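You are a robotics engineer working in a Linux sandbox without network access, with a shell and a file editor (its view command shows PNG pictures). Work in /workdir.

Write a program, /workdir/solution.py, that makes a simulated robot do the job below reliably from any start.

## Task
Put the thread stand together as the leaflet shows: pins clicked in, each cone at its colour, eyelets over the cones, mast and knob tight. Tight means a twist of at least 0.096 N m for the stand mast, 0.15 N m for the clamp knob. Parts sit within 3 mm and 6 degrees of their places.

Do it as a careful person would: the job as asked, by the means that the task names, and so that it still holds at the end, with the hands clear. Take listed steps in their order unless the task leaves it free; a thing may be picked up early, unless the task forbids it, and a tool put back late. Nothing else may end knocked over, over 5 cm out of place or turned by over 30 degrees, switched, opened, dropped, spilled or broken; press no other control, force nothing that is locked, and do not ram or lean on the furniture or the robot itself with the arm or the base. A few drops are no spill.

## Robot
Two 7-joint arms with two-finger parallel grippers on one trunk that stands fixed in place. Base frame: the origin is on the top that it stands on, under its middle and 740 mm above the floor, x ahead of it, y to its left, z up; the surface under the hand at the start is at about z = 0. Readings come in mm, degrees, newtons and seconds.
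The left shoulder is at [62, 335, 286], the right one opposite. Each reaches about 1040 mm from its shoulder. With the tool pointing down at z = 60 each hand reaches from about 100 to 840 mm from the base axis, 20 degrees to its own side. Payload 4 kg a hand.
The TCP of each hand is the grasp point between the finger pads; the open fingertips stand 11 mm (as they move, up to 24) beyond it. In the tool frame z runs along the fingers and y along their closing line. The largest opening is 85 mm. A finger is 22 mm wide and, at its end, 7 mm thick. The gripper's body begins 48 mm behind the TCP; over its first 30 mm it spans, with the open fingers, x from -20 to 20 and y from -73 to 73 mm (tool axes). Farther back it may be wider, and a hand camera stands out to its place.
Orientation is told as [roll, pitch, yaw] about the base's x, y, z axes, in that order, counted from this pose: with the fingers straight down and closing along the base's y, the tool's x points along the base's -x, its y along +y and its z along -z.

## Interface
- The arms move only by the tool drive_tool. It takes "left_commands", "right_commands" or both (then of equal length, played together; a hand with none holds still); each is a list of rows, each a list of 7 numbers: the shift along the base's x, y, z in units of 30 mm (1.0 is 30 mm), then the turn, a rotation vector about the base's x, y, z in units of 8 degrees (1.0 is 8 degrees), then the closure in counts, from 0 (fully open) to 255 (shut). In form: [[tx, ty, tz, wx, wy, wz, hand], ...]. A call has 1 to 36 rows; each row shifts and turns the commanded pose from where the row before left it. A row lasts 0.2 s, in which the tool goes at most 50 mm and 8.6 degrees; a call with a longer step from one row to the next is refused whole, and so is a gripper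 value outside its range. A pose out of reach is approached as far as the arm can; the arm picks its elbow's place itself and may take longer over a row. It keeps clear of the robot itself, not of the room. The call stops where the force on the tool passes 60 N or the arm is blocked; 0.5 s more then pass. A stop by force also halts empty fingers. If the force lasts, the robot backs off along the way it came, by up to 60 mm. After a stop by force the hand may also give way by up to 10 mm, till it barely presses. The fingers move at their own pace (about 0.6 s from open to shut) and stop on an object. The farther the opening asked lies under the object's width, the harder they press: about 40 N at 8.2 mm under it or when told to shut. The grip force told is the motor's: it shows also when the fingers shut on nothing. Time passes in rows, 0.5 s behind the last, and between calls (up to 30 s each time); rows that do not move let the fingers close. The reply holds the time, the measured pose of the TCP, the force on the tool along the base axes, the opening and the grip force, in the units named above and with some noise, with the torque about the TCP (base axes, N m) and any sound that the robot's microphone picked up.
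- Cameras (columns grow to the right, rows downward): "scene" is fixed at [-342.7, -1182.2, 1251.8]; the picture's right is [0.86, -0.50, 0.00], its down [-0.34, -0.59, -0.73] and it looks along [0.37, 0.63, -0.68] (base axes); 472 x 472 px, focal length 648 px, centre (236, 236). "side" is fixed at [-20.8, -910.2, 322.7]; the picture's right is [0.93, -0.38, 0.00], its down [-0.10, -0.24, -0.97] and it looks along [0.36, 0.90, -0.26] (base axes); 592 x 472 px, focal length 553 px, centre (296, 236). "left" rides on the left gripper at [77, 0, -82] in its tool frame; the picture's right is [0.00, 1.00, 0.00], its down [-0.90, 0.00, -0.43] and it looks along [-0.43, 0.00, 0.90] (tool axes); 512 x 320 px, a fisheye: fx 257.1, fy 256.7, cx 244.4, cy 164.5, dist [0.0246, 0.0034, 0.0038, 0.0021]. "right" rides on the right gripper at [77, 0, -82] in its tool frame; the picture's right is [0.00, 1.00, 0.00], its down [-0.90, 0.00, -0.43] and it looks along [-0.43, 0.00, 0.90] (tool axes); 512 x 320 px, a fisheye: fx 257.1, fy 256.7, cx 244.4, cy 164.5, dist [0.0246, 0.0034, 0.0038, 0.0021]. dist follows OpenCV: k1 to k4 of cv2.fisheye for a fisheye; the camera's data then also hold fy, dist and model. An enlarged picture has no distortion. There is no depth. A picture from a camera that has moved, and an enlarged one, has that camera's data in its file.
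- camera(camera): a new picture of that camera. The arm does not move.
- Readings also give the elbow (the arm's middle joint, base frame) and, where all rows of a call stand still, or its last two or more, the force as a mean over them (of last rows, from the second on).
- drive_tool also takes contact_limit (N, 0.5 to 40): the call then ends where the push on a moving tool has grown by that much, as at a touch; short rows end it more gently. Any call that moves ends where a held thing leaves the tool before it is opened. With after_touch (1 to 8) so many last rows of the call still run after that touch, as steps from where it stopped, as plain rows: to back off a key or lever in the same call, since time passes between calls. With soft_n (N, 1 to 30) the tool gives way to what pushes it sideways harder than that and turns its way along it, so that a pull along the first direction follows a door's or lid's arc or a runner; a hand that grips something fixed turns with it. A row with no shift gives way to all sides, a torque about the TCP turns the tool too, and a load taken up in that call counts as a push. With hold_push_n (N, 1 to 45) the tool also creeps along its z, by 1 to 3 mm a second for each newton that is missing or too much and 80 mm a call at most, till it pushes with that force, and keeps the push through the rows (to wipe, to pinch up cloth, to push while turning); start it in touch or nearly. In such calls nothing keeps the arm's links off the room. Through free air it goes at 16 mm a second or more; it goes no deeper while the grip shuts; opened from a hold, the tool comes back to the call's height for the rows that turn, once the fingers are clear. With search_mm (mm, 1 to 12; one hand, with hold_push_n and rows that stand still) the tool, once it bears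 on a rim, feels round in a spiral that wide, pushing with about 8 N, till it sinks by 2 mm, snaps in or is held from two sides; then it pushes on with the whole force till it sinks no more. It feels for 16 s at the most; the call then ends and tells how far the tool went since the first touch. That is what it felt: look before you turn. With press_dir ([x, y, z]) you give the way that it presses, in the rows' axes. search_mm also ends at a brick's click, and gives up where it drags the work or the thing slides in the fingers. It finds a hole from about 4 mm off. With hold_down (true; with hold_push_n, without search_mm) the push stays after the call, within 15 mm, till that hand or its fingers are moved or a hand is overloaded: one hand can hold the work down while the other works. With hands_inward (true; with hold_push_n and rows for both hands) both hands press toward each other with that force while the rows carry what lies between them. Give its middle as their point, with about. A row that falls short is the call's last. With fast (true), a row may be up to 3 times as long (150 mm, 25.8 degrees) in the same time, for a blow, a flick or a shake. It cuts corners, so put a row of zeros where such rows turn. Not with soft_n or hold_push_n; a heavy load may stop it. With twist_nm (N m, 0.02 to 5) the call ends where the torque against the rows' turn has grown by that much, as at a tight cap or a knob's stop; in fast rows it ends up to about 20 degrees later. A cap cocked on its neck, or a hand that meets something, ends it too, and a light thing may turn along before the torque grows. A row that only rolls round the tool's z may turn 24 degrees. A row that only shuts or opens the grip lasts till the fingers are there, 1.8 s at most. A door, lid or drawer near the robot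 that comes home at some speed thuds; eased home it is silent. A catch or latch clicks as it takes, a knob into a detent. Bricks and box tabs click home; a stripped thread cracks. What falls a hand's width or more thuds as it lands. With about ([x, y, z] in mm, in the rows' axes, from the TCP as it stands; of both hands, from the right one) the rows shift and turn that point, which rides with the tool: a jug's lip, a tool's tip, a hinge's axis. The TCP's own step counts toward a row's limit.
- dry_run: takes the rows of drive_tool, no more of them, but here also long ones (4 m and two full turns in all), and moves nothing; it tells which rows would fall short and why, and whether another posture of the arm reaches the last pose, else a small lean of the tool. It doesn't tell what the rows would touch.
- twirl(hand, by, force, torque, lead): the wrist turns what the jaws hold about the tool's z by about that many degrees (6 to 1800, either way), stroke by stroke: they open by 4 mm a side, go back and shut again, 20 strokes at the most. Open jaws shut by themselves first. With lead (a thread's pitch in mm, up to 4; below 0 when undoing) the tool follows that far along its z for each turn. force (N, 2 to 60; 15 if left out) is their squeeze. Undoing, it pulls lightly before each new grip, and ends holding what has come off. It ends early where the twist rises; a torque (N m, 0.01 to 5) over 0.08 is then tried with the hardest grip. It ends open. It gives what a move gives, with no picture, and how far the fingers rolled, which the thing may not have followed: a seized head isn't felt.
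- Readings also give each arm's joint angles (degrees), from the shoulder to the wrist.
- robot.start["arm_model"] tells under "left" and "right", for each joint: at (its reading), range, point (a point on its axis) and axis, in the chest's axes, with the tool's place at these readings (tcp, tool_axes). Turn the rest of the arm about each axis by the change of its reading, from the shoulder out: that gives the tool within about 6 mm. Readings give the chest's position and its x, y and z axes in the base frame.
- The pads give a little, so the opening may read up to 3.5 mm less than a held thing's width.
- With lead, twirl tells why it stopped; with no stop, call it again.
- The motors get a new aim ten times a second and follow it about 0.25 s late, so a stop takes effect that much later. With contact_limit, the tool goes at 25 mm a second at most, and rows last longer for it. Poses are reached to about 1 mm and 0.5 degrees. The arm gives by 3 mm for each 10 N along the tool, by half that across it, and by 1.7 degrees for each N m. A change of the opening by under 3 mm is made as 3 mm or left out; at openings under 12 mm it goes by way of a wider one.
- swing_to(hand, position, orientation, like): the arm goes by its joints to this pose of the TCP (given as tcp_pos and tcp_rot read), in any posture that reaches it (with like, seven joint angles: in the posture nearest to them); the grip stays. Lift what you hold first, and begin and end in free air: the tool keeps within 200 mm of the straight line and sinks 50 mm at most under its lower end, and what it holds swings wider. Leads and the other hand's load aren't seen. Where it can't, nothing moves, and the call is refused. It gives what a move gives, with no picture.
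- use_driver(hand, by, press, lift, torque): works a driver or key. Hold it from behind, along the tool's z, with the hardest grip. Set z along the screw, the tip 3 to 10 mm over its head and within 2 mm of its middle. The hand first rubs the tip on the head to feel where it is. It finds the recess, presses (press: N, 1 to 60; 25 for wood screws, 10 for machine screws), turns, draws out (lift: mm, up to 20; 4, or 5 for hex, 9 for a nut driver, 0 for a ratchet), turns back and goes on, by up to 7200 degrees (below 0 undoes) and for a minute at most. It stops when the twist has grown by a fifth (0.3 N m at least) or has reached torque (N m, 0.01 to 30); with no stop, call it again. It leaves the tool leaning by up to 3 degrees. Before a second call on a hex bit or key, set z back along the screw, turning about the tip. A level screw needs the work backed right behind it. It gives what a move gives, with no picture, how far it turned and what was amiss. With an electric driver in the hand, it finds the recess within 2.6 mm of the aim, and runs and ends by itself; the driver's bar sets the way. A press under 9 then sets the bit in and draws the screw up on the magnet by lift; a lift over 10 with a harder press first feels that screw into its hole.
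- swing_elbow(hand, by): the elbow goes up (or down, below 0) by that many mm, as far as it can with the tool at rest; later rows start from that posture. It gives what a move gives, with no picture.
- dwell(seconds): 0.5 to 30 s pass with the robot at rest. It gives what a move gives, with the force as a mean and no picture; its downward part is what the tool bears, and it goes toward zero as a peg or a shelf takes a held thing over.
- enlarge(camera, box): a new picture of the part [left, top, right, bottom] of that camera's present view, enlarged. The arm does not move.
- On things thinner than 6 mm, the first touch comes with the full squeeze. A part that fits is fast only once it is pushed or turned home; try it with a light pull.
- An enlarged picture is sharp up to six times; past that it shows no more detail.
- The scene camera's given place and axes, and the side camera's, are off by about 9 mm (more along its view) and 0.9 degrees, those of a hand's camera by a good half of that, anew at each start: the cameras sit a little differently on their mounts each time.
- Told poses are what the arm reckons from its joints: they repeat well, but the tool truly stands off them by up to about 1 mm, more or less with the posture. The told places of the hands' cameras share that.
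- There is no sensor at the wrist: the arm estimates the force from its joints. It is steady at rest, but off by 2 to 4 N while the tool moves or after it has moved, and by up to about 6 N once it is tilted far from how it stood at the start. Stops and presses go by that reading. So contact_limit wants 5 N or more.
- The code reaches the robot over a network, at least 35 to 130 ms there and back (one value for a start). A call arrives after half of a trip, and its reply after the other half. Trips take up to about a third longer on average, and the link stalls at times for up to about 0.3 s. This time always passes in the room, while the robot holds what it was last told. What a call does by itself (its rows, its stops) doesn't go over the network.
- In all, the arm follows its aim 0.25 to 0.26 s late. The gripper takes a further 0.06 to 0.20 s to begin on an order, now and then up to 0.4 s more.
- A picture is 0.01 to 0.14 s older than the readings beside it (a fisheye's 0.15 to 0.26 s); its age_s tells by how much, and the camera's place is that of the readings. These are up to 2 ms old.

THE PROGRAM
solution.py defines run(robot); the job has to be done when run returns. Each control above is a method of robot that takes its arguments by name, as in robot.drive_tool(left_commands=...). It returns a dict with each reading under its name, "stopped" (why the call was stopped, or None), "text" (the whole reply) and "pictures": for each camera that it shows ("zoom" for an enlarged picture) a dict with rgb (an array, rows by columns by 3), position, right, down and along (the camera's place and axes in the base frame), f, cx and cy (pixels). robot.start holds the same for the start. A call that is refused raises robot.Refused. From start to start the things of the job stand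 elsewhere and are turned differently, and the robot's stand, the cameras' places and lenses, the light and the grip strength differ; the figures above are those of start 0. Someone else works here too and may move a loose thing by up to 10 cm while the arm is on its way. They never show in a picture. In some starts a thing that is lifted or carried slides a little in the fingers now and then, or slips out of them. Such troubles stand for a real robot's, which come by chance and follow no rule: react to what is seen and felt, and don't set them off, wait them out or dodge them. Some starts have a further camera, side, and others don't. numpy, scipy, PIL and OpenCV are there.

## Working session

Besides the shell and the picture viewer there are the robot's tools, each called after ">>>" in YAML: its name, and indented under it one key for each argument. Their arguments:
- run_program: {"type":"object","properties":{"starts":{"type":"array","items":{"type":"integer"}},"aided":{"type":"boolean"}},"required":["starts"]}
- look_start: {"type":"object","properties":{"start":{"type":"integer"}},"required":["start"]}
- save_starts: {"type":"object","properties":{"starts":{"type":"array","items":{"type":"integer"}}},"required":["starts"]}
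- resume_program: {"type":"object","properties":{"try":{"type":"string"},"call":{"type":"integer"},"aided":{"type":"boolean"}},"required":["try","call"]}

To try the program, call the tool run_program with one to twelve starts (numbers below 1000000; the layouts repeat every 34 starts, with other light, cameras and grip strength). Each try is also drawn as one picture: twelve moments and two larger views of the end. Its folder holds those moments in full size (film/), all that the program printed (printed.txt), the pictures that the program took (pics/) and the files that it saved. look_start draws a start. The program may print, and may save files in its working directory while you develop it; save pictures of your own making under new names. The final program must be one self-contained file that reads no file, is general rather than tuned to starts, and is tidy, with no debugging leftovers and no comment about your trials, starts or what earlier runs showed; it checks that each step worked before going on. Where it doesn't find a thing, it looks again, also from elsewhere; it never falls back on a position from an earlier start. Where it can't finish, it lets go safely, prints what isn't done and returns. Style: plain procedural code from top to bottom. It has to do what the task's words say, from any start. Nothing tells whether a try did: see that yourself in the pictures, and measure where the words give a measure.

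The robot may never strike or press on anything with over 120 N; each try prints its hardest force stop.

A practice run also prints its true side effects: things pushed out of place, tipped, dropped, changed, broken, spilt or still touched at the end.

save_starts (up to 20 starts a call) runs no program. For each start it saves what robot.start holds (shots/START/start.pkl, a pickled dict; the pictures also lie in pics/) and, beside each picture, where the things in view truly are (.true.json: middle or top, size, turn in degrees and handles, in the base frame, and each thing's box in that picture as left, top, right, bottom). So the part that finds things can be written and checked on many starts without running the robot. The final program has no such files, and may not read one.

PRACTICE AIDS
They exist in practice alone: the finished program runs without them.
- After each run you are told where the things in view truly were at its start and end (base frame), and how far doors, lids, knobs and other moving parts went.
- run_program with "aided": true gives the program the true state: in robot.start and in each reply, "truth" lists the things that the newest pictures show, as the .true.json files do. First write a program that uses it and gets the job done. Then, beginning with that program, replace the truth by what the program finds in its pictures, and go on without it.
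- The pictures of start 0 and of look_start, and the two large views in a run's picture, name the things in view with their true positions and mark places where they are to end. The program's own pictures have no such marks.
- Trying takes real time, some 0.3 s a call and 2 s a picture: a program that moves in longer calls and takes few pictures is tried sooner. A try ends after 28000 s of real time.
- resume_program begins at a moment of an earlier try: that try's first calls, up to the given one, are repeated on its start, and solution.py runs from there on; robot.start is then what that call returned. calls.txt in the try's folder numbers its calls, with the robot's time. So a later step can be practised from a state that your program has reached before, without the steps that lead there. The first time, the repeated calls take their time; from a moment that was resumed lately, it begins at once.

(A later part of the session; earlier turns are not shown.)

```bash
cd /workdir && cat src/68_plan.py src/70_handle.py
```

```text
# Planning how to take and place things

def grip_of(thing):
    return dict(zip(GRIP_FIELDS, GRIPS[thing["kind"].split()[-1]]))


def height_of(thing):
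    return SHAPES[thing["kind"]]["blocks"][:, 5].max()


def held_as(thing, tool):
    """A resting thing's pose in the tool's frame. A pin's ends are alike: the one nearer the hand counts as its top."""
    grip = relative(tool, thing["pose"])
    return joined(grip, (100.0 * UP, turn([180, 0, 0]))) if thing["kind"] == "pin" and grip[1][2, 2] > 0.0 else grip


def level_pitch(grip):
    """The pitch of the tool at which what it holds stands upright."""
    return heading([-grip[1][2, 2], grip[1][0, 2]])


def holding_pose(target, grip):
    """The tool's pose that brings a thing, held at the grip's pose in the tool's frame, to the target."""
    axes = target[1] @ grip[1].T
    return target[0] - axes @ grip[0], axes


def grasp_pose(point, depth, width, yaw, pitch):
    """The tool's pose that pinches a point with the fingertips some depth under it. Leaning, it uses their low corner."""
    axes, lean = tool_axes(yaw, pitch), math.radians(abs(pitch))
    inward = min(11.0, depth / max(2.0 * math.sin(lean), 1e-6))
    contact = [-np.sign(pitch) * (11.0 - inward), 0.0, fingertip(width) - (depth - inward * math.sin(lean)) / math.cos(lean)]
    return point - axes @ contact, axes


def pick_options(job, thing, pitch):
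    """Ways to take a thing, in groups that hold it alike, each with the floor under the fingers.

    A way is the tool's pose in the grip, lifted, and on the approach."""
    grip, shape, pose = grip_of(thing), SHAPES[thing["kind"]], pose_of(job, thing)
    standing, bearing = pose[1][2, 2] > 0.8, heading(pose[1][:, 2 if "round" in shape else 1])
    all_round = "round" in shape and abs(pose[1][2, 2]) > 0.99
    yaw_groups = [np.arange(0.0, 360.0, 15.0)] if all_round else [[bearing], [bearing + 180.0]]
    groups = []
    for contact, yaws in itertools.product([grip["contact"]] if standing else grip["lying"], yaw_groups):
        point = out_of(pose, np.array([0.0, grip["aside"], contact]))
        floor = floor_under(job, point)
        depth = min(grip["depth"], point[2] - floor - 1.5) if standing else min(14.0, point[2] - floor - 0.5)
        grasps = [grasp_pose(point, depth, grip["width"], yaw, pitch) for yaw in yaws]
        if depth > 2.0 and gap_to_blocks(hand_blocks(grip["open"]), into(grasps[0], out_of(pose, shape["solid"]))) > 2.0:
            ways = [[grasp, shifted(grasp, LIFT * UP)] + [shifted(grasp, 32 * UP - back * grasp[1][:, 2]) for back in (0, 35, 70)]
                    for grasp in grasps]
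            groups.append((floor, ways))
    return groups


def shortfall(thing, grip, seat):
    """How far above its seat a thing must be let go, so that the pin through it does not meet the hand."""
    pin = SHAPES["pin"]["solid"] + [0, 0, 5.0 - seat[2]] if grip_of(thing)["entry"] == PIN_TOP else np.zeros((0, 3))
    return next(short for short in range(200) if gap_to_blocks(hand_blocks(85.0), out_of(grip, pin - short * UP)) > 3.0)


def seat_options(job, thing, grip, seat):
    """Ways to seat a held thing: for each the tool's pose as it lets go, as the thing enters, and above the whole stand."""
    target, entry = joined(job["base"]["pose"], upright(*seat)), grip_of(thing)["entry"]
    above = max(entry, *(part["pose"][0][2] + height_of(part) for part in seated(job) + [job["base"]]))
    rises = (shortfall(thing, grip, seat), entry - seat[2] + HOVER, above - seat[2] + 35.0)
    yaws = np.arange(0.0, 360.0, 15.0) if "round" in SHAPES[thing["kind"]] else [0.0]
    poses = [holding_pose((target[0], turn([0, 0, yaw]) @ target[1]), grip) for yaw in yaws]
    return [[shifted(pose, rise * UP) for rise in rises] for pose in poses]


def can_erect(job, hand, rod, points):
    """Whether the hand gets to a lying rod while it leans toward the rod's top, so that it can turn it upright."""
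    ways = [way for pitch in (-40.0, 40.0) for _, group in pick_options(job, rod, pitch) for way in group]
    return any(abs(level_pitch(held_as(rod, way[0]))) < 60.0 and min(posture(job, hand, pose)[2] for pose in way) > 25.0
               and clearance(job, way[-1], 36.0, points) > 20.0 and clearance(job, way[0], 36.0, points) > 8.0 for way in ways)


def table_options(job, hand, thing, grip, pitch):
    """Ways to put a held thing down on a free spot, not one of its last: for each the tool's pose there and above."""
    points, options = obstacles(job, [thing]), []
    taken = cKDTree(np.vstack([points, *thing.get("spots", [])[-3:]])[:, :2])
    for radius in (340.0, 420.0, 500.0, 580.0, 660.0):
        spots = np.array([from_polar(job, hand, bearing, radius, WRIST)[0] for bearing in range(-64, 65, 4)])
        margins = [level - spots @ normal - 40.0 for normal, level in job["edges"]]
        room = np.min([taken.query(spots[:, :2])[0], *margins], axis=0)
        for yaw in np.arange(0.0, 360.0, 30.0) if room.max() > 55.0 else ():
            axes = tool_axes(yaw, pitch)
            solid = out_of(grip, SHAPES[thing["kind"]]["solid"]) @ axes.T
            place = spots[room.argmax()] - np.r_[solid[:, :2].mean(axis=0), solid[:, 2].min()]
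            there = dict(thing, on="table", pose=joined((place, axes), grip))
            if taken.query((solid + place)[::3, :2])[0].min() > 25.0 and (
                    thing["kind"] not in RODS or there["pose"][1][2, 2] > 0.8 or can_erect(job, hand, there, points)):
                options.append([(place, axes), (place + LIFT * UP, axes)])
    return options


def shove_options(thing, way, length):
    """Ways to push a thing along with the shut fingers: for each the tool's poses from the end back to above the start."""
    solid, options = out_of(thing["pose"], SHAPES[thing["kind"]]["solid"]), []
    low, high = solid.min(axis=0), solid.max(axis=0)
    point = np.r_[(low + high)[:2] / 2.0, max(low[2] + 1.0, (low + high)[2] / 2.0 - 10.0)]
    for yaw, aside, pitch in itertools.product((0, 90, 180, 270), (0, 6, -6, 11.5, -11.5), (0, 12, -12, 28, -28)):
        axes = tool_axes(heading(way) + yaw, pitch)
        place = point + aside * np.cross(UP, way) + 11.0 * abs(axes[2, 0]) * UP - fingertip(0.0) * axes[:, 2]
        starts = ((place - back * way, axes) for back in itertools.count(np.ptp(solid @ way) / 2.0 + 14.0, 4.0))
        start = next(pose for pose in starts if gap_to_blocks(hand_blocks(0.0), into(pose, solid)) > 5.0)
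        options.append([shifted(start, shift) for shift in (*np.linspace(length * way, 0.0, 6), 40.0 * UP, 110.0 * UP)])
    return options


def shoves(job, thing, points):
    """Directions and lengths of pushes that give a thing more room among the points, best first. It should not roll."""
    solid, taken, pushes = solid_of(job, thing), cKDTree(points), []
    axis = thing["pose"][1][:, 2]
    for way in (turn([0, 0, heading(axis) + bearing])[:, 0] for bearing in range(0, 360, 30)):
        crowding = []
        for length in np.arange(0.0, 271.0, 30.0):
            moved = solid + length * way
            gaps = np.min([taken.query(moved)[0], *(level - moved @ normal - 30.0 for normal, level in job["edges"])], axis=0)
            crowding.append(np.exp(-gaps / 25.0).mean())
            if crowding[-1] > 1.15 * crowding[0] + 0.03:
                break
            if length > 30.0 and crowding[-1] < 0.9 * crowding[0]:
                pushes.append((crowding[-1] + length / 1500.0 + 0.2 * abs(np.cross(axis, way)[2]), way, length))
    return [push[1:] for push in sorted(pushes, key=lambda push: push[0])]


def lean_cost(pitch):
    return 5.0 * (abs(pitch) > 3.0) + 0.4 * abs(pitch) + (pitch / 12.0) ** 2 + 0.15 * max(0.0, -pitch)


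def plan_place(job, hand, thing, grip, seat, limit=np.inf):
    """The best way (or None) to bring a held thing to its seat or, with no seat, to the table, and the strain of that.

    On the table it is to stand as nearly upright as the hand can turn it, but a rod that was lying is laid down again."""
    level, rod, opening = level_pitch(grip), thing["kind"] in RODS, grip_of(thing)["open"] - 4.0
    if seat is not None:
        cost = lean_cost(level)
        if abs(level) >= grip_of(thing)["lean"] + 4.0:
            cost += 60.0 if rod and abs(level) < 72.0 else np.inf
        points = obstacles(job, [thing, job["base"]] + seated(job, seat))
        if cost >= limit:
            return None, np.inf
        poses, more = easiest(job, hand, seat_options(job, thing, grip, seat), opening, points, BASE_TOP, limit - cost)
        return poses, cost + more if poses else np.inf
    wanted, best = level - 90.0 * np.sign(level) if rod and abs(level) > 20.0 else level, (None, limit)
    for pitch in np.unique(np.clip(wanted * np.linspace(0.0, 1.0, 7), -45.0, 55.0))[::-1 if wanted > 0 else 1]:
        cost = lean_cost(pitch) + 3.0 * abs(wanted - pitch) + 100.0 * (abs(wanted - pitch) > 25.0)
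        if cost < best[1]:
            options = table_options(job, hand, thing, grip, pitch)
            poses, more = easiest(job, hand, options, opening, obstacles(job, [thing]), 0.0, best[1] - cost)
            best = (poses, cost + more) if poses else best
    return best


def plan(job, thing, seat, limit=np.inf):
    """The least strain under the limit with which a thing is taken and placed, and the hand and the two ways for that."""
    best = (limit, None, None, None)
    if seat is not None and thing["kind"] not in RODS and thing["pose"][1][2, 2] < 0.97:
        return best
    points = {0.0: obstacles(job, [thing]), BASE_TOP: obstacles(job, [thing, job["base"]])}
    for pitch in sorted(np.arange(-70.0, 71.0, 5.0), key=lean_cost):
        cost = lean_cost(pitch)
        for (floor, group), hand in itertools.product(pick_options(job, thing, pitch) if cost < best[0] else [], HANDS):
            picking, more = easiest(job, hand, group, grip_of(thing)["open"], points[floor], floor, best[0] - cost)
            if not picking:
                continue
            placing, last = plan_place(job, hand, thing, held_as(thing, picking[0]), seat, best[0] - cost - more)
            if placing:
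                best = (cost + more + last, hand, picking, placing)
    return best


# Handling things

def close_on(job, hand, thing):
    """Shut the fingers. Tells whether they have met a thing of the right width; if not, they open again."""
    grip = grip_of(thing)
    reply = set_opening(job, hand, 0.0)
    fitting = abs(reply[hand + "_opening"] - grip["width"]) < 3.0 + 0.12 * grip["width"]
    if fitting and reply[hand + "_gripper_force"] > SLACK_GRIP:
        return True
    set_opening(job, hand, grip["open"])
    return False


def ease_grip(job, hand):
    """A firm grip squashes a pad's hole. Ease it, while the pad still lies, till it is only just held."""
    for count in range(4):
        if count:
            set_opening(job, hand, 64.0)
            set_opening(job, hand, 0.0)
        reply = set_opening(job, hand, PAD_OPENING)
        if abs(reply[hand + "_opening"] - PAD_OPENING - 0.5) < 1.0 and reply[hand + "_gripper_force"] > 1.0:
            return


def squared(grip):
    """How closing fingers leave a thing: its axis across their closing line, and midway between them."""
    axis, pinch = grip[1][:, 2], np.array([0.0, 0.0, 12.0])
    turning = turn(np.degrees(np.cross(axis, unit(axis * [1, 0, 1]))))
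    return (pinch + turning @ (grip[0] - pinch)) * [1, 0, 1], turning @ grip[1]


def pick(job, hand, thing, poses):
    """Take a thing, with a look at it from afar and one from close by, and lift it clear."""
    was, least = thing["pose"], 0.45 if thing["pose"][1][2, 2] > 0.999 else 0.3
    job["closure"][hand] = closure_for(grip_of(thing)["open"])
    travel(job, hand, poses[-1])
    for width, rises in ((4.0 if thing["on"] == "rack" else 9.0, (32.0, 12.0)), (2.5, (12.0, 0.0))):
        look_at(job, hand, thing, width, least)
        grasp = joined(thing["pose"], relative(was, poses[0]))
        touched = lead(job, hand, [shifted(grasp, rise * UP) for rise in rises], step=5.0, still=REST, contact_limit=8.0)
        if touched and tool_pose(job, hand)[0][2] > grasp[0][2] + 2.0:
            break
        settle(job, hand, shifted(grasp, rises[-1] * UP + touched * UP))
    grip = squared(held_as(thing, tool_pose(job, hand)))
    if tool_pose(job, hand)[0][2] > grasp[0][2] + 2.5 or not close_on(job, hand, thing):
        thing["on"] = None
        job["blocked"].append(grasp)
        nudge(job, hand, 60.0 * UP, step=15.0)
        raise Mishap(f"the fingers did not get round the {thing['kind']}")
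    if thing["kind"] == "pad":
        ease_grip(job, hand)
    thing.update(on=hand, pose=grip, taken=True, finds=[])
    nudge(job, hand, 32.0 * UP, step=6.0)
    lead(job, hand, [shifted(grasp, LIFT * UP)], step=20.0, still=2)
    measure_grip(job, hand)


def put_down(job, hand):
    """Set the held thing down on a free spot of the table, where it has to be sought afresh."""
    thing = held_by(job, hand)
    for _ in range(2):
        poses, _ = plan_place(job, hand, thing, thing["pose"], None)
        if poses is None:
            raise Mishap(f"there is no place to put the {thing['kind']} down")
        make_room(job, hand, poses)
        travel(job, hand, poses[-1])
        measure_grip(job, hand)
    lead(job, hand, [shifted(poses[0], -2.0 * UP)], step=4.0, still=1, contact_limit=6.0)
    thing.update({"pose": pose_of(job, thing), "on": None, "at tip": False})
    thing.setdefault("spots", []).append(middle_of(SHAPES[thing["kind"]], thing["pose"]))
    set_opening(job, hand, grip_of(thing)["open"])
    lead(job, hand, [poses[-1]], step=10.0)


def step_aside(job, hand, thing, over, centre):
    """A shift from the pose over a point, away from the camera's side, after which nothing in the hand hides that point."""
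    shape, toward = SHAPES[thing["kind"]], unit(over[1][:, 0] * [1, 1, 0])
    extent, points = (shape["solid"] @ joined(over, thing["pose"])[1].T @ toward).max(), centre + ring(8.0, 0.0)
    for distance in np.arange(11.0, 60.0, 5.0):
        tool = shifted(over, 6.0 * UP - (extent + distance) * toward)
        eye, held = hand_camera(job, hand, tool)["place"], joined(tool, thing["pose"])
        hidden = hidden_by_fingers({"tool": tool, "opening": job["now"][hand + "_opening"]}, points, eye).any()
        if "round" in shape:
            hidden |= hidden_by_part(shape["profile"], into(held, points), into(held, eye), 1.0).any()
        if not hidden:
            break
    return tool[0] - over[0]


def bring_over(job, hand, thing, seat):
    """Carry the held thing to its seat, and measure the seat and the grip. Gives the thing's pose as it meets the entry."""
    grip = grip_of(thing)
    poses, _ = plan_place(job, hand, thing, thing["pose"], seat)
    planned = relative(job["base"]["pose"], joined(poses[-1], thing["pose"]))
    make_room(job, hand, poses)
    travel(job, hand, poses[-1])
    look_at(job, hand, job["base"], 9.0, 0.4)
    measure_grip(job, hand)
    entry = joined(job["base"]["pose"], (np.r_[seat[:2], grip["entry"]], planned[1]))
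    high = holding_pose(joined(job["base"]["pose"], planned), thing["pose"])
    if not grip["ring"] or (thing["kind"] in RODS and level_pitch(thing["pose"]) < -32.0):
        lead(job, hand, [high], step=15.0)
        return entry
    over = holding_pose(shifted(entry, HOVER * UP), thing["pose"])
    beside = step_aside(job, hand, thing, over, entry[0])
    lead(job, hand, [shifted(high, beside), shifted(over, beside)], step=20.0, still=REST)
    found = find_ring(job, hand, entry[0], grip["ring"], 4.0)
    entry = entry if found is None else (found, entry[1])
    lead(job, hand, [holding_pose(shifted(entry, (HOVER + 6.0) * UP), thing["pose"])], step=15.0)
    return entry


def thread_on(job, hand, thing, entry):
    """Lower the held thing till it has entered. Where it meets a rim, look at the grip again and try gently to the side.

    A leaning hand's camera judges distance poorly, so the tries then spread farther along its view."""
    closing, pitch = unit(holding_pose(entry, thing["pose"])[1][:, 1] * [1, 1, 0]), level_pitch(thing["pose"])
    spread = 1.0 + abs(pitch) / 14.0
    tries = [(1.6 * i + 0.8 * j, 1.4 * j) for i in range(-6, 7) for j in range(-2, 3)]
    tries.sort(key=lambda aside: math.hypot(aside[0] / spread, aside[1]))
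    for count, (along, across) in enumerate(tries[:1] + tries[:19]):
        start = holding_pose(shifted(entry, along * np.cross(closing, UP) + across * closing + HOVER * UP), thing["pose"])
        lead(job, hand, [start], step=10.0, still=2)
        settle(job, hand, start, thing["pose"][0])
        nudge(job, hand, -(HOVER + grip_of(thing)["dip"]) * UP, step=1.0, still=2, contact_limit=5.0)
        sunk = entry[0][2] - pose_of(job, thing)[0][2]
        if sunk > 3.0:
            return
        nudge(job, hand, (sunk + HOVER + 16.0 * (count % 5 == 0)) * UP, step=8.0, still=REST * (count % 5 == 0))
        if count % 5 == 0 and measure_grip(job, hand) > 0.55 and abs(level_pitch(thing["pose"]) - pitch) > 5.0:
            break
    raise Mishap(f"the {thing['kind']} does not go on")


def thread_pad(job, hand, pad, entry):
    """Put a pad over its pin's tip in one quick move and look whether it went on, or came loose there.

    A miss shifts it in the fingers. The next try then aims a little to the side, if need be with a new grip."""
    was, misses = pad["pose"], pad.get("misses", 0)
    aside = holding_pose(entry, was)[1] @ PAD_AIMS[misses % len(PAD_AIMS)]
    start = holding_pose(shifted(entry, np.r_[aside[:2], 1.5]), was)
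    lead(job, hand, [shifted(start, 0.5 * UP)], step=5.0, still=2)
    settle(job, hand, start, was[0], 0.2)
    pad["at tip"] = True
    reply = drive(job, hand, [shifted(aimed_pose(job, hand), -(1.5 + grip_of(pad)["dip"]) * UP)], still=2)
    share = measure_grip(job, hand)
    place, axes = pose_of(job, pad)
    if (entry[0][2] - place[2] > 2.5 and axes[2, 2] > 0.94) if share > 0.55 else reply[hand + "_gripper_force"] < SLACK_GRIP:
        pad["pose"] = was
        return
    pad["misses"] = misses + 1
    lead(job, hand, [shifted(start, 10.0 * UP)], step=2.0, still=REST)
    if measure_grip(job, hand) < 0.9 or misses % 2 or pose_of(job, pad)[1][2, 2] < 0.995:
        job["shunned"][hand].append(start)
        put_down(job, hand)
    raise Mishap("the pad missed its pin")


def let_go(job, hand, thing, seat):
    """Open the fingers round a seated thing and draw them up clear of it."""
    thing.update(on="stand", pose=upright(*seat))
    nudge(job, hand, max(0.0, tool_pose(job, hand)[0][2] - aimed_pose(job, hand)[0][2]) * UP, contact_limit=40.0)
    set_opening(job, hand, grip_of(thing)["open"] - 4.0)
    top = max(grip_of(thing)["entry"], seat[2] + height_of(thing))
    nudge(job, hand, (top + 60.0 - aimed_pose(job, hand)[0][2]) * UP, step=15.0, still=REST)


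def reach_in(job, hands, options, opening, without, guide):
    """Bring the handiest of some empty hands to a pose at a thing that guides it, after a look at that thing.

    Each option lists that pose and the approach to it. Gives the hand and the option's poses as corrected."""
    points = obstacles(job, without, None if len(hands) > 1 else other(hands[0]))
    choices = [(*easiest(job, hand, options, opening, points, BASE_TOP), hand) for hand in hands]
    poses, _, hand = min(choices, key=lambda entry: entry[1])
    if poses is None:
        raise Mishap(f"no hand gets to its place at the {guide['kind']}")
    if len(hands) > 1:
        ease_arm(job, hand)
        make_room(job, hand, poses)
    job["closure"][hand], was = closure_for(opening), guide["pose"]
    travel(job, hand, poses[-1])
    look_at(job, hand, guide, 6.0, 0.3)
    poses = [joined(guide["pose"], relative(was, pose)) for pose in poses]
    if lead(job, hand, poses[::-1], step=5.0, still=2, contact_limit=8.0):
        job["shunned"][hand].append(poses[0])
        raise Mishap(f"the {hand} hand met something at the {guide['kind']}")
    settle(job, hand, poses[0])
    return hand, poses


def shove(job, thing):
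    """Push a thing that no hand can take to where it has more room. Either way it has to be sought afresh."""
    hands, without = empty_hands(job), [thing] + [job["base"]] * bool(solid_of(job, thing)[:, 2].min() > 12.0)
    points = obstacles(job, without)
    for way, length in shoves(job, thing, points):
        options = shove_options(thing, way, length)
        if any(easiest(job, hand, options, 0.0, points, BASE_TOP)[0] for hand in hands):
            hand, _ = reach_in(job, hands, options, 0.0, without, thing)
            thing.update(pose=shifted(thing["pose"], length * way), on=None, finds=[])
            nudge(job, hand, 12.0 * UP - 5.0 * way, step=4.0)
            nudge(job, hand, 80.0 * UP, step=15.0)
            return
    thing["on"] = None
    raise Mishap(f"no hand can take the {thing['kind']}")
```

```bash
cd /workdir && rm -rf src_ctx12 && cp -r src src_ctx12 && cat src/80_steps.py
```

```text
# The steps of the job

def part_at(job, kind, seat):
    return next((thing for thing in seated(job, seat) if thing["kind"] == kind), None)


def choose(job, parts, seat):
    """Which part to take next, with which hand and in which ways, and whether it goes to the seat or to a better spot first.

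    A part that was dropped may be in the way, so it has the first turn; on the base it has to go before any other."""
    parts = [thing for thing in parts if thing["on"] in ("table", "rack")]
    parts = [thing for thing in parts if thing["on"] == "table" and on_base(job, thing)] or parts
    choices = [(400.0 * (not thing.get("taken")) + 250.0 * (goal is None), thing, goal)
               for thing in parts for goal in (seat, None)]
    least, best = np.inf, (next((thing for thing in parts if thing["on"] == "table"), None), None, None, None, None)
    for extra, thing, goal in sorted(choices, key=lambda choice: choice[0]):
        cost, hand, picking, placing = plan(job, thing, goal, least - extra)
        if hand:
            least, best = cost + extra, (thing, hand, picking, placing, goal)
    return best


def take_part(job, kind, seat):
    """Get a part of a kind into a hand so that it can go to its seat, if need be by way of a better spot on the table.

    Gives that part, or the one that turns out to be at the seat already."""
    for _ in range(5):
        if job["base"]["on"] is None:
            find_again(job, job["base"])
        parts = [thing for thing in job["things"] if thing["kind"] == kind and thing["on"] != "stand"]
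        for thing in parts:
            if thing["on"] in HANDS and plan_place(job, thing["on"], thing, thing["pose"], seat)[0]:
                return thing
            if thing["on"] in HANDS:
                put_down(job, thing["on"])
            if thing["on"] is None and (thing["pose"] is not None or all(part["on"] is None for part in parts)):
                find_again(job, thing, seat)
        if part_at(job, kind, seat):
            return part_at(job, kind, seat)
        thing, hand, picking, placing, goal = choose(job, parts, seat)
        if thing is None:
            raise Mishap(f"no hand can take the {kind}")
        if hand is None:
            shove(job, thing)
            continue
        ease_arm(job, hand)
        make_room(job, hand, picking + placing)
        pick(job, hand, thing, picking)
        if goal is None:
            put_down(job, hand)
    raise Mishap(f"the {kind} cannot be brought to its seat")


def fetch(job, kind, seat):
    """Start a part of a kind into its seat. Gives the hand that still holds it (None if it was there before) and the part."""
    thing = part_at(job, kind, seat) or take_part(job, kind, seat)
    if thing["on"] == "stand":
        return None, thing
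    hand = thing["on"]
    entry = bring_over(job, hand, thing, seat)
    job["heard"] = ""
    (thread_pad if kind == "pad" else thread_on)(job, hand, thing, entry)
    return hand, thing


def push_home(job, hand, lowest):
    """Press down in short pushes till a click is heard, the push is hard, or the tool is at its lowest. Tells of the click."""
    for _ in range(24):
        if "snap" in job["heard"] or job["now"][hand + "_force"][2] > 50.0 or tool_pose(job, hand)[0][2] < lowest:
            break
        nudge(job, hand, -3.0 * UP, step=1.0, contact_limit=30.0)
    if "snap" in job["heard"]:
        nudge(job, hand, -1.5 * UP, step=1.0, contact_limit=30.0)
    return "snap" in job["heard"]


def point_at_pin(job, seat, rise):
    """Bring shut fingertips over the pin at a seat. Gives the hand, its pose there and its pose higher up."""
    top = out_of(job["base"]["pose"], np.r_[seat[:2], PIN_TOP + fingertip(0.0)])
    options = [[(top + height * UP, tool_axes(yaw)) for height in (rise, 80.0)] for yaw in np.arange(0.0, 360.0, 15.0)]
    return reach_in(job, empty_hands(job), options, 0.0, seated(job, seat), job["base"])


def click_pin(job, seat):
    """Push a pin in as it is held; if it does not click so, press on its top with the shut fingertips."""
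    hand, pin = fetch(job, "pin", seat)
    if hand:
        pin["fast"] = push_home(job, hand, 55.0)
        let_go(job, hand, pin, seat)
    if pin.get("fast"):
        return
    hand, poses = point_at_pin(job, seat, 9.0)
    job["heard"] = ""
    clicked = push_home(job, hand, poses[0][0][2] - 14.0)
    above_home = tool_pose(job, hand)[0][2] - poses[0][0][2] + 9.0
    lead(job, hand, [poses[-1]], step=15.0)
    pin["fast"] = clicked or abs(above_home) < 1.5
    if not pin["fast"] and above_home < 0.0:
        pin.update(pose=pose_of(job, pin), on=None)
    if not pin["fast"]:
        raise Mishap("the pin does not click in")


def tap_pad(job, seat):
    """A pad that was lost at its pin may be perched on the tip. A light tap levels it, and it slides down."""
    for pad in job["things"]:
        if pad["on"] is None and pad.pop("at tip", False):
            hand, poses = point_at_pin(job, seat, 28.0)
            nudge(job, hand, -27.0 * UP, step=2.0, still=2, contact_limit=5.0)
            lead(job, hand, [poses[-1]], step=15.0)


def stack_part(job, kind, seat):
    """Lower a pad, an insert or a cone along its pin, which may lean a little, and see that it has come to its seat."""
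    tap_pad(job, seat)
    hand, thing = fetch(job, kind, seat)
    if not hand:
        return
    foot = out_of(job["base"]["pose"], seat + shortfall(thing, thing["pose"], seat) * UP)
    share = np.interp(foot[2], [0.0, PIN_TOP], [0.7, 0.0])
    way = (foot - out_of(aimed_pose(job, hand), thing["pose"][0])) * [share, share, 1.0]
    thing.update(on="stand", pose=upright(*seat))
    with contextlib.suppress(Mishap):
        nudge(job, hand, way, step=5.0, still=1, contact_limit=6.0)
        let_go(job, hand, thing, seat)
    confirm(job, hand, thing)


def hold_screw(job, kind, seat):
    """Have a screwed part on its thread and a hand squarely round it, if need be anew. Gives the hand and the part."""
    hand, thing = fetch(job, kind, seat)
    grip, resting = grip_of(thing), seat + SCREWS[kind]["thread"] * UP
    if hand:
        nudge(job, hand, -6.0 * UP, step=1.0, contact_limit=6.0)
        slid = thing["pose"][0][2] - (grip["contact"] - grip["depth"] + fingertip(grip["width"]))
        if abs(level_pitch(thing["pose"])) < 2.0 and abs(slid) < 4.0:
            thing.update(on="stand", pose=upright(*resting))
            return hand, thing
        let_go(job, hand, thing, resting)
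    if not thing.get("fast"):
        thing["pose"] = upright(*resting)
    options = [way[:2] for way in pick_options(job, thing, 0.0)[0][1]]
    hand, _ = reach_in(job, HANDS, options, grip["open"], seated(job, seat), job["base"])
    if not close_on(job, hand, thing):
        thing.update(pose=pose_of(job, thing), on=None)
        raise Mishap(f"the {kind} is not on its thread")
    return hand, thing


def twirl(job, hand, thing, by):
    screw = SCREWS[thing["kind"]]
    torque = screw["torque"] * (1.0 if by > 0 else 2.0)
    reply = call(job, "twirl", hand=hand, by=by, force=20, torque=torque, lead=math.copysign(screw["lead"], by))
    job["aim"][hand], job["closure"][hand] = None, closure_for(reply[hand + "_opening"])
    thing["turned"] = thing.get("turned", 0.0) + math.copysign(reply["fingers rolled"], by)
    return reply["stopped"] or ""


def screw_tight(job, hand, thing):
    """Turn a part till the twist has risen to its torque, and try again if that comes before the end of its thread."""
    screw, early = SCREWS[thing["kind"]], 0
    for _ in range(8):
        stopped = twirl(job, hand, thing, 900)
        early += "torque" in stopped
        if "torque" in stopped and (thing["turned"] > 330.0 * screw["thread"] / screw["lead"] or early == 3):
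            thing["fast"] = True
            return
        if stopped and "torque" not in stopped:
            break
    raise Mishap(f"the {thing['kind']} does not get tight")


def screw_mast(job, seat):
    hand, mast = hold_screw(job, "mast", seat)
    screw_tight(job, hand, mast)
    let_go(job, hand, mast, seat)


def measure_bar(job, hand, bar):
    """How far the guide bar is turned from its place over the cones, in degrees."""
    look_at(job, hand, job["base"], 6.0, 0.3)
    askew = heading(confirm(job, hand, bar)[1][:, 0])
    bar["pose"] = upright(*bar["pose"][0], askew)
    return askew


def lay_bar(job, seat):
    hand, bar = fetch(job, "bar", seat)
    if hand:
        above = pose_of(job, bar)[0][2] - out_of(job["base"]["pose"], seat)[2]
        nudge(job, hand, -(above + 1.0) * UP, step=2.0, contact_limit=6.0)
        let_go(job, hand, bar, seat)
        measure_bar(job, hand, bar)


def fork_options(bar):
    """Ways to straddle an end of the guide bar with the fingers: for each the tool's pose at the bar and drawn back."""
    options = []
    for end, pitch in itertools.product((-1, 1), (-50.0, -45.0, -55.0, -40.0, -60.0)):
        axes = bar[1] @ tool_axes(90.0 + 90.0 * end, pitch)
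        pose = (out_of(bar, np.array([80.0 * end, -41.9, -7.0])) - axes @ [11.0, 0.0, fingertip(FORK)], axes)
        options.append([pose, shifted(pose, 45.0 * UP - 20.0 * axes[:, 2])])
    return options


def clamp_bar(job, seat):
    """Tighten the knob while the other hand keeps the guide bar from turning with it, and see that the bar is square."""
    hand, knob = hold_screw(job, "knob", seat)
    bar, helper = part_at(job, "bar", seat), other(hand)
    job["shunned"][hand].append(tool_pose(job, hand))
    _, poses = reach_in(job, [helper], fork_options(pose_of(job, bar)), FORK + 24.0, seated(job, seat), job["base"])
    set_opening(job, helper, FORK)
    if knob.get("fast"):
        twirl(job, hand, knob, -90)
    was, bar["pose"] = pose_of(job, bar), upright(*bar["pose"][0], bar.get("allowance", 0.0))
    poses = [joined(pose_of(job, bar), relative(was, pose)) for pose in poses]
    lead(job, helper, poses[:1], step=2.0, still=2, contact_limit=8.0)
    screw_tight(job, hand, knob)
    set_opening(job, helper, FORK + 24.0)
    lead(job, helper, poses[1:], step=10.0)
    let_go(job, hand, knob, seat)
    make_room(job, hand, [tool_pose(job, hand)])
    askew = measure_bar(job, hand, bar)
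    bar["allowance"] = float(np.clip(bar.get("allowance", 0.0) - askew, -4.0, 4.0))
    bar["tries"] = bar.get("tries", 0) + 1
    if abs(askew) > 0.7 + 0.4 * bar["tries"]:
        raise Mishap(f"the guide bar is {askew:.1f} degrees askew")


def steps(job):
    """The leaflet's steps in their order: what each is called, what does it and with which arguments."""
    marks = list(zip(job["colours"], SEATS))
    work = [(f"the pin at the {colour} mark", click_pin, [np.array([x, 0, 5.0])]) for colour, x in marks]
    for kind, z in (("pad", BASE_TOP), ("insert", 29.0)):
        work += [(f"the {kind} at the {colour} mark", stack_part, [kind, np.array([x, 0, z])]) for colour, x in marks]
    work += [(f"the {colour} cone", stack_part, [colour + " cone", np.array([x, 0, 29.0])]) for colour, x in marks]
    for name, action, z in (("mast", screw_mast, BASE_TOP), ("guide bar", lay_bar, 220.0), ("knob", clamp_bar, 230.0)):
        work.append(("the " + name, action, [np.array([0, 56.0, z])]))
    return work


def new_job(robot):
    start = robot.start
    kinds = ["base", "leaflet", "rack", "bar", *(colour + " cone" for colour in COLOURS)]
    kinds += 4 * ["pad"] + 4 * ["insert"] + ["knob"] + 4 * ["pin"] + ["mast"]
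    things = [{"kind": kind, "on": None, "pose": None} for kind in kinds]
    job = {"robot": robot, "now": start, "heard": "", "things": things, "base": things[0], "edges": [], "walls": [],
           "aim": dict.fromkeys(HANDS), "closure": dict.fromkeys(HANDS, 0.0), "shunned": {hand: [] for hand in HANDS},
           "blocked": [], "overviews": 0, "shoulder": {}, "mirror": {}, "lens": {},
           "mount": {hand: np.zeros(6) for hand in HANDS}}
    for hand in HANDS:
        points = start["arm_model"][hand]["point"]
        job["shoulder"][hand] = np.array([*points[0][:2], points[1][2]]) + start["chest position"]
        job["mirror"][hand] = np.where(np.arange(7) % 2, 1.0, -np.sign(start["arm_model"][hand]["axis"][0][2]))
        take_picture(job, hand)
    return job


def loosen_grips(job):
    """Open fingers that carry nothing but are still shut, so that they take nothing along."""
    for hand in HANDS:
        if not held_by(job, hand) and (job["now"][hand + "_gripper_force"] > 1.0 or job["now"][hand + "_opening"] < 20.0):
            set_opening(job, hand, min(85.0, job["now"][hand + "_opening"] + 20.0))


def attempt(job, name, action, arguments, tries=8):
    """Do a step, and go on from where it stands when something goes wrong. Tells whether it is done."""
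    job.update(shunned={hand: [] for hand in HANDS}, blocked=[])
    for _ in range(tries):
        try:
            loosen_grips(job)
            action(job, *arguments)
            return True
        except Mishap as mishap:
            print(f"{name}: {mishap}")
    return False


def park(job, hand):
    """Put down whatever is still held and take the hand well clear."""
    if held_by(job, hand):
        put_down(job, hand)
    home = from_polar(job, hand, 0.0, 290.0, 780.0)
    make_room(job, hand, [home])
    travel(job, hand, home)


def run(robot):
    job = new_job(robot)
    raise_hands(job)
    if not any(attempt(job, "the first look", survey, [variant], 1) for variant in range(3)):
        print("not done: any of it, for the parts were not found")
        return
    work = steps(job)
    while work and attempt(job, *work[0]):
        work.pop(0)
    for hand in HANDS:
        attempt(job, "clearing the hands", park, [hand], 3)
    if work:
        print("not done:", ", ".join(name for name, _, _ in work))
```

```bash
cd /workdir && cat src/60_search.py src/65_grip.py
```

```text
# Looking

def screens_for(job, thing):
    """The turned parts near a thing that may hide some of it, and the wood round the foot of what stands in the rack."""
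    place = pose_of(job, thing)[0]
    screens = [(SHAPES[near["kind"]], pose_of(job, near)) for near in job["things"]
               if near is not thing and near["on"] and "round" in SHAPES[near["kind"]]
               and np.linalg.norm((pose_of(job, near)[0] - place)[:2]) < 250.0]
    return screens + [(RACK_WOOD, upright(*place[:2]))] * (thing["on"] == "rack")


def raise_hands(job):
    """Lift both hands, untwist the wrists and bring each in front of its own column."""
    for hand in HANDS:
        place, axes = tool_pose(job, hand)
        drive(job, hand, [(np.r_[place[:2], max(place[2], 430.0)], axes)])
    for hand in HANDS:
        place, axes = aimed_pose(job, hand)
        roll = (job["now"][hand + "_joint angles"] * job["mirror"][hand])[6]
        drive(job, hand, [(place, turn([0, 0, roll * k / 4]) @ axes) for k in (1, 2, 3)])
        drive(job, hand, arcs(job, hand, [polar(job, hand, aimed_pose(job, hand)), np.array([0.0, 300.0, 780.0, 0, 0, 0])]))


def empty_hands(job):
    """The hands that hold nothing, with their fingers set to open wide on the next move."""
    hands = [hand for hand in HANDS if not held_by(job, hand)]
    job["closure"].update(dict.fromkeys(hands, 0.0))
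    return hands


def overview(job, variant):
    """Pictures of the whole table from high above; each variant is taken from other places."""
    swing, twist = ((0.0, 0.0), (-14.0, 65.0), (-28.0, -65.0))[variant % 3]
    pictures = []
    for hand in empty_hands(job):
        ease_arm(job, hand)
        outward = np.sign(job["shoulder"][hand][1])
        poses = [from_polar(job, hand, outward * (bearing + swing), radius, 735.0, twist, pitch if variant % 3 == 0 else 0.0)
                 for bearing, radius, pitch in ((0, 300, 0), (0, 435, 20), (-28, 462, 20), (-55, 352, 0))]
        if variant % 3:
            poses = [from_polar(job, hand, outward * 25.0, 290.0, 700.0, twist)] + poses
        make_room(job, hand, poses)
        for pose in poses:
            if clearance(job, pose, 85.0, obstacles(job)) > 20.0:
                with contextlib.suppress(Mishap):
                    travel(job, hand, pose)
                    pictures.append(take_picture(job, hand))
    return pictures


def take_stock(job, view, things, least=0.55):
    """Seek the things in a view of the table. Those that are found stand on the table from then on."""
    for thing in things:
        thing["on"] = None
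    for thing in things:
        pose, sure = spot(job, view, thing["kind"], obstacles(job))
        if sure > least:
            thing.update(pose=pose, on="table")


def find_edges(job, view):
    """Note the table's edges as outward normals and distances. Beyond the far ones there may be walls."""
    wood = cv2.morphologyEx((layer(view, "wood", 0) > 0.7).astype(np.uint8), cv2.MORPH_OPEN, np.ones((7, 7), np.uint8))
    _, labels, sizes, _ = cv2.connectedComponentsWithStats(wood)
    top = view["grid"][labels == 1 + sizes[1:, cv2.CC_STAT_AREA].argmax()]
    slant = cv2.minAreaRect(top[:, :2].astype(np.float32))[2]
    job["edges"] = []
    for normal, along, _ in (turn([0, 0, slant + 90 * k]).T for k in range(4)):
        strips = np.round(top @ along / 20.0)
        job["edges"].append((normal, np.median([(top[strips == strip] @ normal).max() for strip in np.unique(strips)])))
    job["walls"] = [(normal, level + 10.0) for normal, level in job["edges"] if level > 300.0 and normal[0] > -0.5]


def calibrate(job, hand):
    """Look at the base from many sides, near and far, to learn how this hand's camera sits."""
    base, pictures = job["base"], []
    middle, along = out_of(base["pose"], np.array([0, 14, 20.0])), base["pose"][1][:, 0]
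    bearing = heading(middle - job["shoulder"][hand])
    views = []
    for offset, twist, distance, pitch in ((0, 0, 300, 0), (70, -80, 260, 0), (-70, -80, 160, 0), (0, 0, 150, 0),
                                           (0, 0, 200, -22), (70, 80, 160, 0), (-70, 80, 260, 0), (0, 0, 280, 15)):
        aim, axes = middle + offset * along, tool_axes(bearing + 180.0 + twist, pitch)
        pose = (aim - distance * axes[:, 2], axes)
        if posture(job, hand, pose)[2] > 0.0 and clearance(job, pose, 85.0, obstacles(job)) > 30.0:
            views.append((aim, pose))
    if len(views) < 3:
        raise Mishap(f"the {hand} hand cannot get a good look at the base")
    make_room(job, hand, [pose for _, pose in views])
    for aim, pose in views:
        travel(job, hand, pose)
        pictures.append(take_picture(job, hand, aim + np.outer([-60, 60], along), 70))
    pose = base["pose"]
    for count in (1, 3, len(pictures)):
        pose, miss = fit_mount(job, hand, pictures[:count], pose)
    if miss > 1.5:
        raise Mishap(f"the {hand} camera's pictures of the base do not agree")
    base["pose"] = pose


def mark_colours(view, base):
    """The colours of the base's marks, in the order of its seats."""
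    marks = [out_of(base, box_points([x - 8, -38.5, BASE_TOP], [x + 8, -38.5, BASE_TOP], 4.0)) for x in SEATS]
    cells = [(mark - view["grid"][0, 0]) / CELL for mark in marks]
    return max(itertools.permutations(COLOURS), key=lambda colours: sum(
        sample(layer(view, colour, BASE_TOP), mark[None, :, 1::-1]).mean() for colour, mark in zip(colours, cells)))


def survey(job, variant):
    """Calibrate both cameras and find everything on the table."""
    pictures = overview(job, variant)
    fixtures = [thing for thing in job["things"] if thing["kind"] in ("base", "leaflet", "rack")]
    view = table_view(job, pictures, *TABLE_REACH)
    find_edges(job, view)
    take_stock(job, view, fixtures, 0.1)
    if job["base"]["on"] is None:
        raise Mishap("the base is not to be seen")
    for hand in HANDS[::-1]:
        calibrate(job, hand)
    view = table_view(job, pictures, *TABLE_REACH)
    find_edges(job, view)
    take_stock(job, view, [thing for thing in job["things"] if thing["kind"] not in ("pin", "mast")])
    if any(thing["on"] is None for thing in fixtures):
        raise Mishap("the base, the rack or the leaflet is not to be seen")
    job["colours"] = mark_colours(view, job["base"]["pose"])
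    racked = [thing for thing in job["things"] if thing["kind"] in ("pin", "mast")]
    for thing, x in zip(racked, (*RACK_PINS, RACK_MAST)):
        home = joined(fixtures[2]["pose"], upright(x, 0, 6))
        thing.update(pose=home, home=home, on="rack")


def look_round(job, point, reach):
    """Pictures of what is within some reach of a point, from up to three sides."""
    points, tours, pictures = obstacles(job), [], []
    for hand in empty_hands(job):
        bearing, tour = heading(point - job["shoulder"][hand]), []
        for twist in (-95.0, 0.0, 95.0):
            turns = [turn([0, 0, bearing]) @ turn([0, -lean, 0]) @ tool_axes(180.0 + twist) for lean in (0, -15, 15, -30, 30)]
            options = [[(point + axes @ [aside, 0.0, -distance], axes)]
                       for axes in turns for distance, aside in ((215, 50), (305, 60), (255, 0))]
            tour.append(easiest(job, hand, options, 85.0, points, limit=100.0))
        tours.append((sum(cost for _, cost in tour), hand, [poses[0] for poses, _ in tour if poses]))
    for _, hand, poses in sorted(tours, key=lambda tour: tour[0]):
        for pose in poses if len(pictures) < 2 else []:
            with contextlib.suppress(Mishap):
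                ease_arm(job, hand)
                make_room(job, hand, poses)
                travel(job, hand, pose)
                pictures.append(take_picture(job, hand, point, reach))
    return pictures


def seen_in_place(job, thing, seat):
    """Whether a missing thing is at its seat, perched on the pin there, or still in the rack. If so, that is noted."""
    shape, guesses = SHAPES[thing["kind"]], []
    if seat is not None and thing.get("taken"):
        guesses.append((joined(job["base"]["pose"], upright(*seat)), "stand"))
        if grip_of(thing)["entry"] == PIN_TOP:
            guesses.append((joined(job["base"]["pose"], upright(*seat[:2], PIN_TOP)), "table"))
    if "home" in thing:
        guesses.append((thing["home"], "rack"))
    for pose, on in guesses:
        pictures = look_round(job, middle_of(shape, pose), 25.0 + shape["size"] / 2.0)
        screens = screens_for(job, {"pose": pose, "on": "rack" if on == "rack" else None})
        found, share = fit_freely(job, pictures, shape, pose, 5.0, screens)
        near = math.dist(found[0][:2], pose[0][:2]) < 3.5 and -6.0 < found[0][2] - pose[0][2] < 10.0
        if share > (0.4 if on == "rack" else 0.55) and (near or on == "table"):
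            thing.update(pose=upright(*seat) if on == "stand" else pose if on == "rack" else found, on=on)
            return True
    return False


def spot_lost(job, pictures, low, high, kind, tried=()):
    """Where a lost thing is on a stretch of the table, away from the poses that were tried, and how sure that is.

    Known things that it could be taken for are left out of the pictures. A cone's colour is only met on the leaflet."""
    known = [thing for thing in job["things"] if thing["on"] not in (None, *HANDS) and thing is not job["base"]
             and ("cone" not in kind or thing["kind"] == "leaflet")]
    taken = np.vstack(trunk_parts(job) + [out_of(pose, SHAPES[kind]["solid"]) for pose in tried])
    return spot(job, table_view(job, pictures, low, high, known), kind, taken, kind != "base")


def seek_near(job, thing, point):
    """Seek a thing round a point, and again more closely where it seems to lie. Gives its pose there and how sure that is.

    A place at which it was found before, but could not be taken, counts for less."""
    kind, shape, found = thing["kind"], SHAPES[thing["kind"]], (None, 0.0)
    point = np.r_[point[:2], BASE_TOP]
    for reach in np.array([150.0, 50.0]) + shape["size"] / 2.0:
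        pictures = look_round(job, point, reach)
        if not pictures:
            break
        rivals = [spot_lost(job, pictures, point - reach, point + reach, kind)]
        if found[0]:
            pose, share = fit_freely(job, pictures, shape, found[0], 5.0)
            rivals.append((pose, min((found[1] + share) / 2.0, share)))
        found = max(rivals, key=lambda entry: entry[1])
        if found[1] < 0.15:
            break
        point = middle_of(shape, found[0])
        if found[1] > 0.85 and found[0][1][2, 2] > 0.999:
            break
    return found[0], found[1] * 0.75 ** sum(np.linalg.norm(point - place) < 15.0 for place in thing.get("finds", []))


def find_again(job, thing, seat=None):
    """Seek a thing that is not where it was: round its last place first, then all over the table from new places."""
    kind, shape = thing["kind"], SHAPES[thing["kind"]]
    finds = [(None, 0.0) if thing["pose"] is None else seek_near(job, thing, middle_of(shape, thing["pose"]))]
    if finds[0][1] < 0.7 and thing["pose"] is not None and seen_in_place(job, thing, seat):
        return
    for _ in range(2):
        if max(sure for _, sure in finds) > FOUND:
            break
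        job["overviews"] += 1
        pictures, tried = overview(job, job["overviews"]), [pose for pose, sure in finds if sure > 0.15]
        for _ in range(2):
            pose, sure = spot_lost(job, pictures, *TABLE_REACH, kind, tried)
            if sure < 0.2 or finds[-1][1] > FOUND:
                break
            finds.append(seek_near(job, thing, middle_of(shape, pose)))
            tried.append(pose)
    pose, sure = max(finds, key=lambda entry: entry[1])
    if sure < 0.15:
        raise Mishap(f"the {kind} is not to be found")
    thing.update(pose=pose, on="table", finds=thing.get("finds", []) + [middle_of(shape, pose)])


def look_at(job, hand, thing, width, least):
    """Fit a resting thing in an enlarged picture. It counts as lost if too little of it is there."""
    shape, screens = SHAPES[thing["kind"]], screens_for(job, thing)
    picture = take_picture(job, hand, out_of(thing["pose"], shape["solid"]), width + 4.0)
    pose, share = fit_on_table(job, [picture], shape, thing["pose"], width, screens)
    if share < least:
        thing["on"] = None
        raise Mishap(f"the {thing['kind']} is not where it was")
    if thing is job["base"] and share > 0.7:
        pose, _ = refine_pose(job, [picture], shape, pose, np.eye(6)[[0, 1, 2, 5]], screens, 1.5)
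    thing["pose"] = pose


def find_ring(job, hand, centre, radius, width):
    """The middle of a level ring-shaped edge near a point, or None."""
    picture = take_picture(job, hand, centre, radius + width + 8.0)
    pose, share = fit_on_table(job, [picture], {"edges": circle([0, 0, 0], radius, 40), "round": True}, upright(*centre), width)
    return pose[0] if share > 0.6 else None


def confirm(job, hand, thing):
    """Check that a thing is at its seat. Gives its pose as seen, in the stand's frame."""
    shape, pose = SHAPES[thing["kind"]], pose_of(job, thing)
    picture = take_picture(job, hand, out_of(pose, shape["solid"]), 12.0)
    droops = (0.0, 8.5) if thing["kind"] == "bar" else (0.0,)
    guesses = [joined(pose, (0.14 * droop * UP, turn([droop, 0, 0]))) for droop in droops]
    fits = [fit_freely(job, [picture], shape, guess, 3.0, screens_for(job, thing)) for guess in guesses]
    seen, share = max(fits, key=lambda entry: entry[1])
    if share < 0.5:
        thing.update(pose=pose, on=None)
        raise Mishap(f"the {thing['kind']} is not to be seen at its seat")
    return relative(job["base"]["pose"], seen)


# Looking at what a hand holds

def fit_held(job, picture, kind, grip, swing):
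    """How a thing sits in the hand, also after sliding or tipping by up to some degrees, and the share of its edges met.

    Of two fits that meet as many edges, the one nearer to how it sat before is believed."""
    tool, shape = picture["tool"], SHAPES[kind]
    was, pinch = joined(tool, grip), out_of(tool, np.array([0.0, 0.0, 12.0]))
    across, aside, down = np.pad([np.cross(UP, tool[1][:, 1]), tool[1][:, 1], -UP], [(0, 0), (0, 3)])
    hinges = [] if kind == "knob" else [tool[1][:, 1], np.cross(was[1][:, 2], tool[1][:, 1])]
    tips = [about(axis, pinch, was) for axis in hinges]
    sought = np.array([aside, down, across, *tips[:1]])
    swings = np.linspace(-swing, swing, max(7, 1 + int(swing)))
    grids = [np.linspace(-2.0, 2.0, 9), np.linspace(-2.0, 2.0, 7), [-2.0, 0.0, 2.0], swings][:len(sought)]
    best = (was, 0.0, -1.0)
    for slide in (None, *np.arange(0.0, 37.0, 4.0), -4.0, -8.0):
        pose = was if slide is None else search_pose(job, [picture], shape, nudged(was, slide * down), sought, grids)
        for freedoms in ([aside, down, *tips], [across, aside, down, *tips], [across, aside, down, *tips]):
            pose, share = refine_pose(job, [picture], shape, pose, np.array(freedoms), reach=1.5)
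            strayed = (out_of(pose, into(was, pinch)) - pinch) @ across[:3]
            tipped = np.degrees(np.linalg.norm(pose[1][:, 2] - was[1][:, 2])) / swing
            belief = share + 0.04 * (across is freedoms[0]) - 0.008 * strayed ** 2 - 0.15 * tipped ** 2 - 0.04 * bool(slide)
            best = max(best, (pose, share, belief), key=lambda entry: entry[2])
        if best[1] > 0.87:
            break
    return relative(tool, best[0]), best[1]


def fit_held_pad(job, picture, grip):
    """The same for a felt pad, which the fingers squash and which tips easily between them."""
    tool, shape = picture["tool"], SHAPES["pad"]
    middle, closing = out_of(joined(tool, grip), 4.5 * UP), tool[1][:, 1]
    normal = unit(np.cross(np.cross(closing, (tool[1] @ grip[1])[:, 2]), closing))
    axes = np.stack([np.cross(closing, normal), closing * (picture["opening"] + 0.3) / 58.0, normal], axis=1)
    grids = [np.linspace(-2.0, 2.0, 7), np.linspace(-4.0, 4.0, 11), np.linspace(-6.0, 6.0, 13), np.linspace(-6.0, 6.0, 5)]
    best = (None, 0.0, -1.0)
    for tipped in (None, 0.0, 14.0, -14.0, 28.0, -28.0, 42.0, -42.0):
        tipping = turn((tipped or 0.0) * closing)
        pose = (middle - 4.5 * tipping @ normal, tipping @ axes)
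        freedoms = np.array([*np.pad([closing, np.cross(UP, closing), UP], [(0, 0), (0, 3)]), about(closing, middle, pose)])
        if tipped is not None:
            pose = search_pose(job, [picture], shape, pose, freedoms, grids)
        freedoms = np.pad(freedoms, [(0, 1), (0, 1)]) + np.diag([0, 0, 0, 0, 1.0], 2)[:5]
        for reach in (1.5, 1.0):
            pose, share = refine_pose(job, [picture], shape, pose, freedoms, reach=reach)
        best = max(best, (pose, share, share - 0.001 * abs(tipped or 0.0)), key=lambda entry: entry[2])
        if best[1] > 0.9:
            break
    return relative(tool, (best[0][0], unit(best[0][1].T).T)), best[1]


def measure_grip(job, hand):
    """Look how the held thing sits in the hand now. Gives the share of its edges that were met."""
    thing = held_by(job, hand)
    kind, solid = thing["kind"], solid_of(job, thing)
    picture = take_picture(job, hand, np.vstack([solid, solid - 20.0 * UP]), 8.0)
    if kind == "pad":
        grip, share = fit_held_pad(job, picture, thing["pose"])
    else:
        hanging = kind != "bar" and pose_of(job, thing)[1][2, 2] > 0.9
        grip, share = fit_held(job, picture, kind, thing["pose"], 2.4 if hanging else 30.0)
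        if hanging and share < 0.7:
            tipped = fit_held(job, picture, kind, thing["pose"], 30.0)
            grip, share = tipped if tipped[1] > share + 0.15 else (grip, share)
    if share > 0.55:
        thing["pose"] = grip
    return share
```

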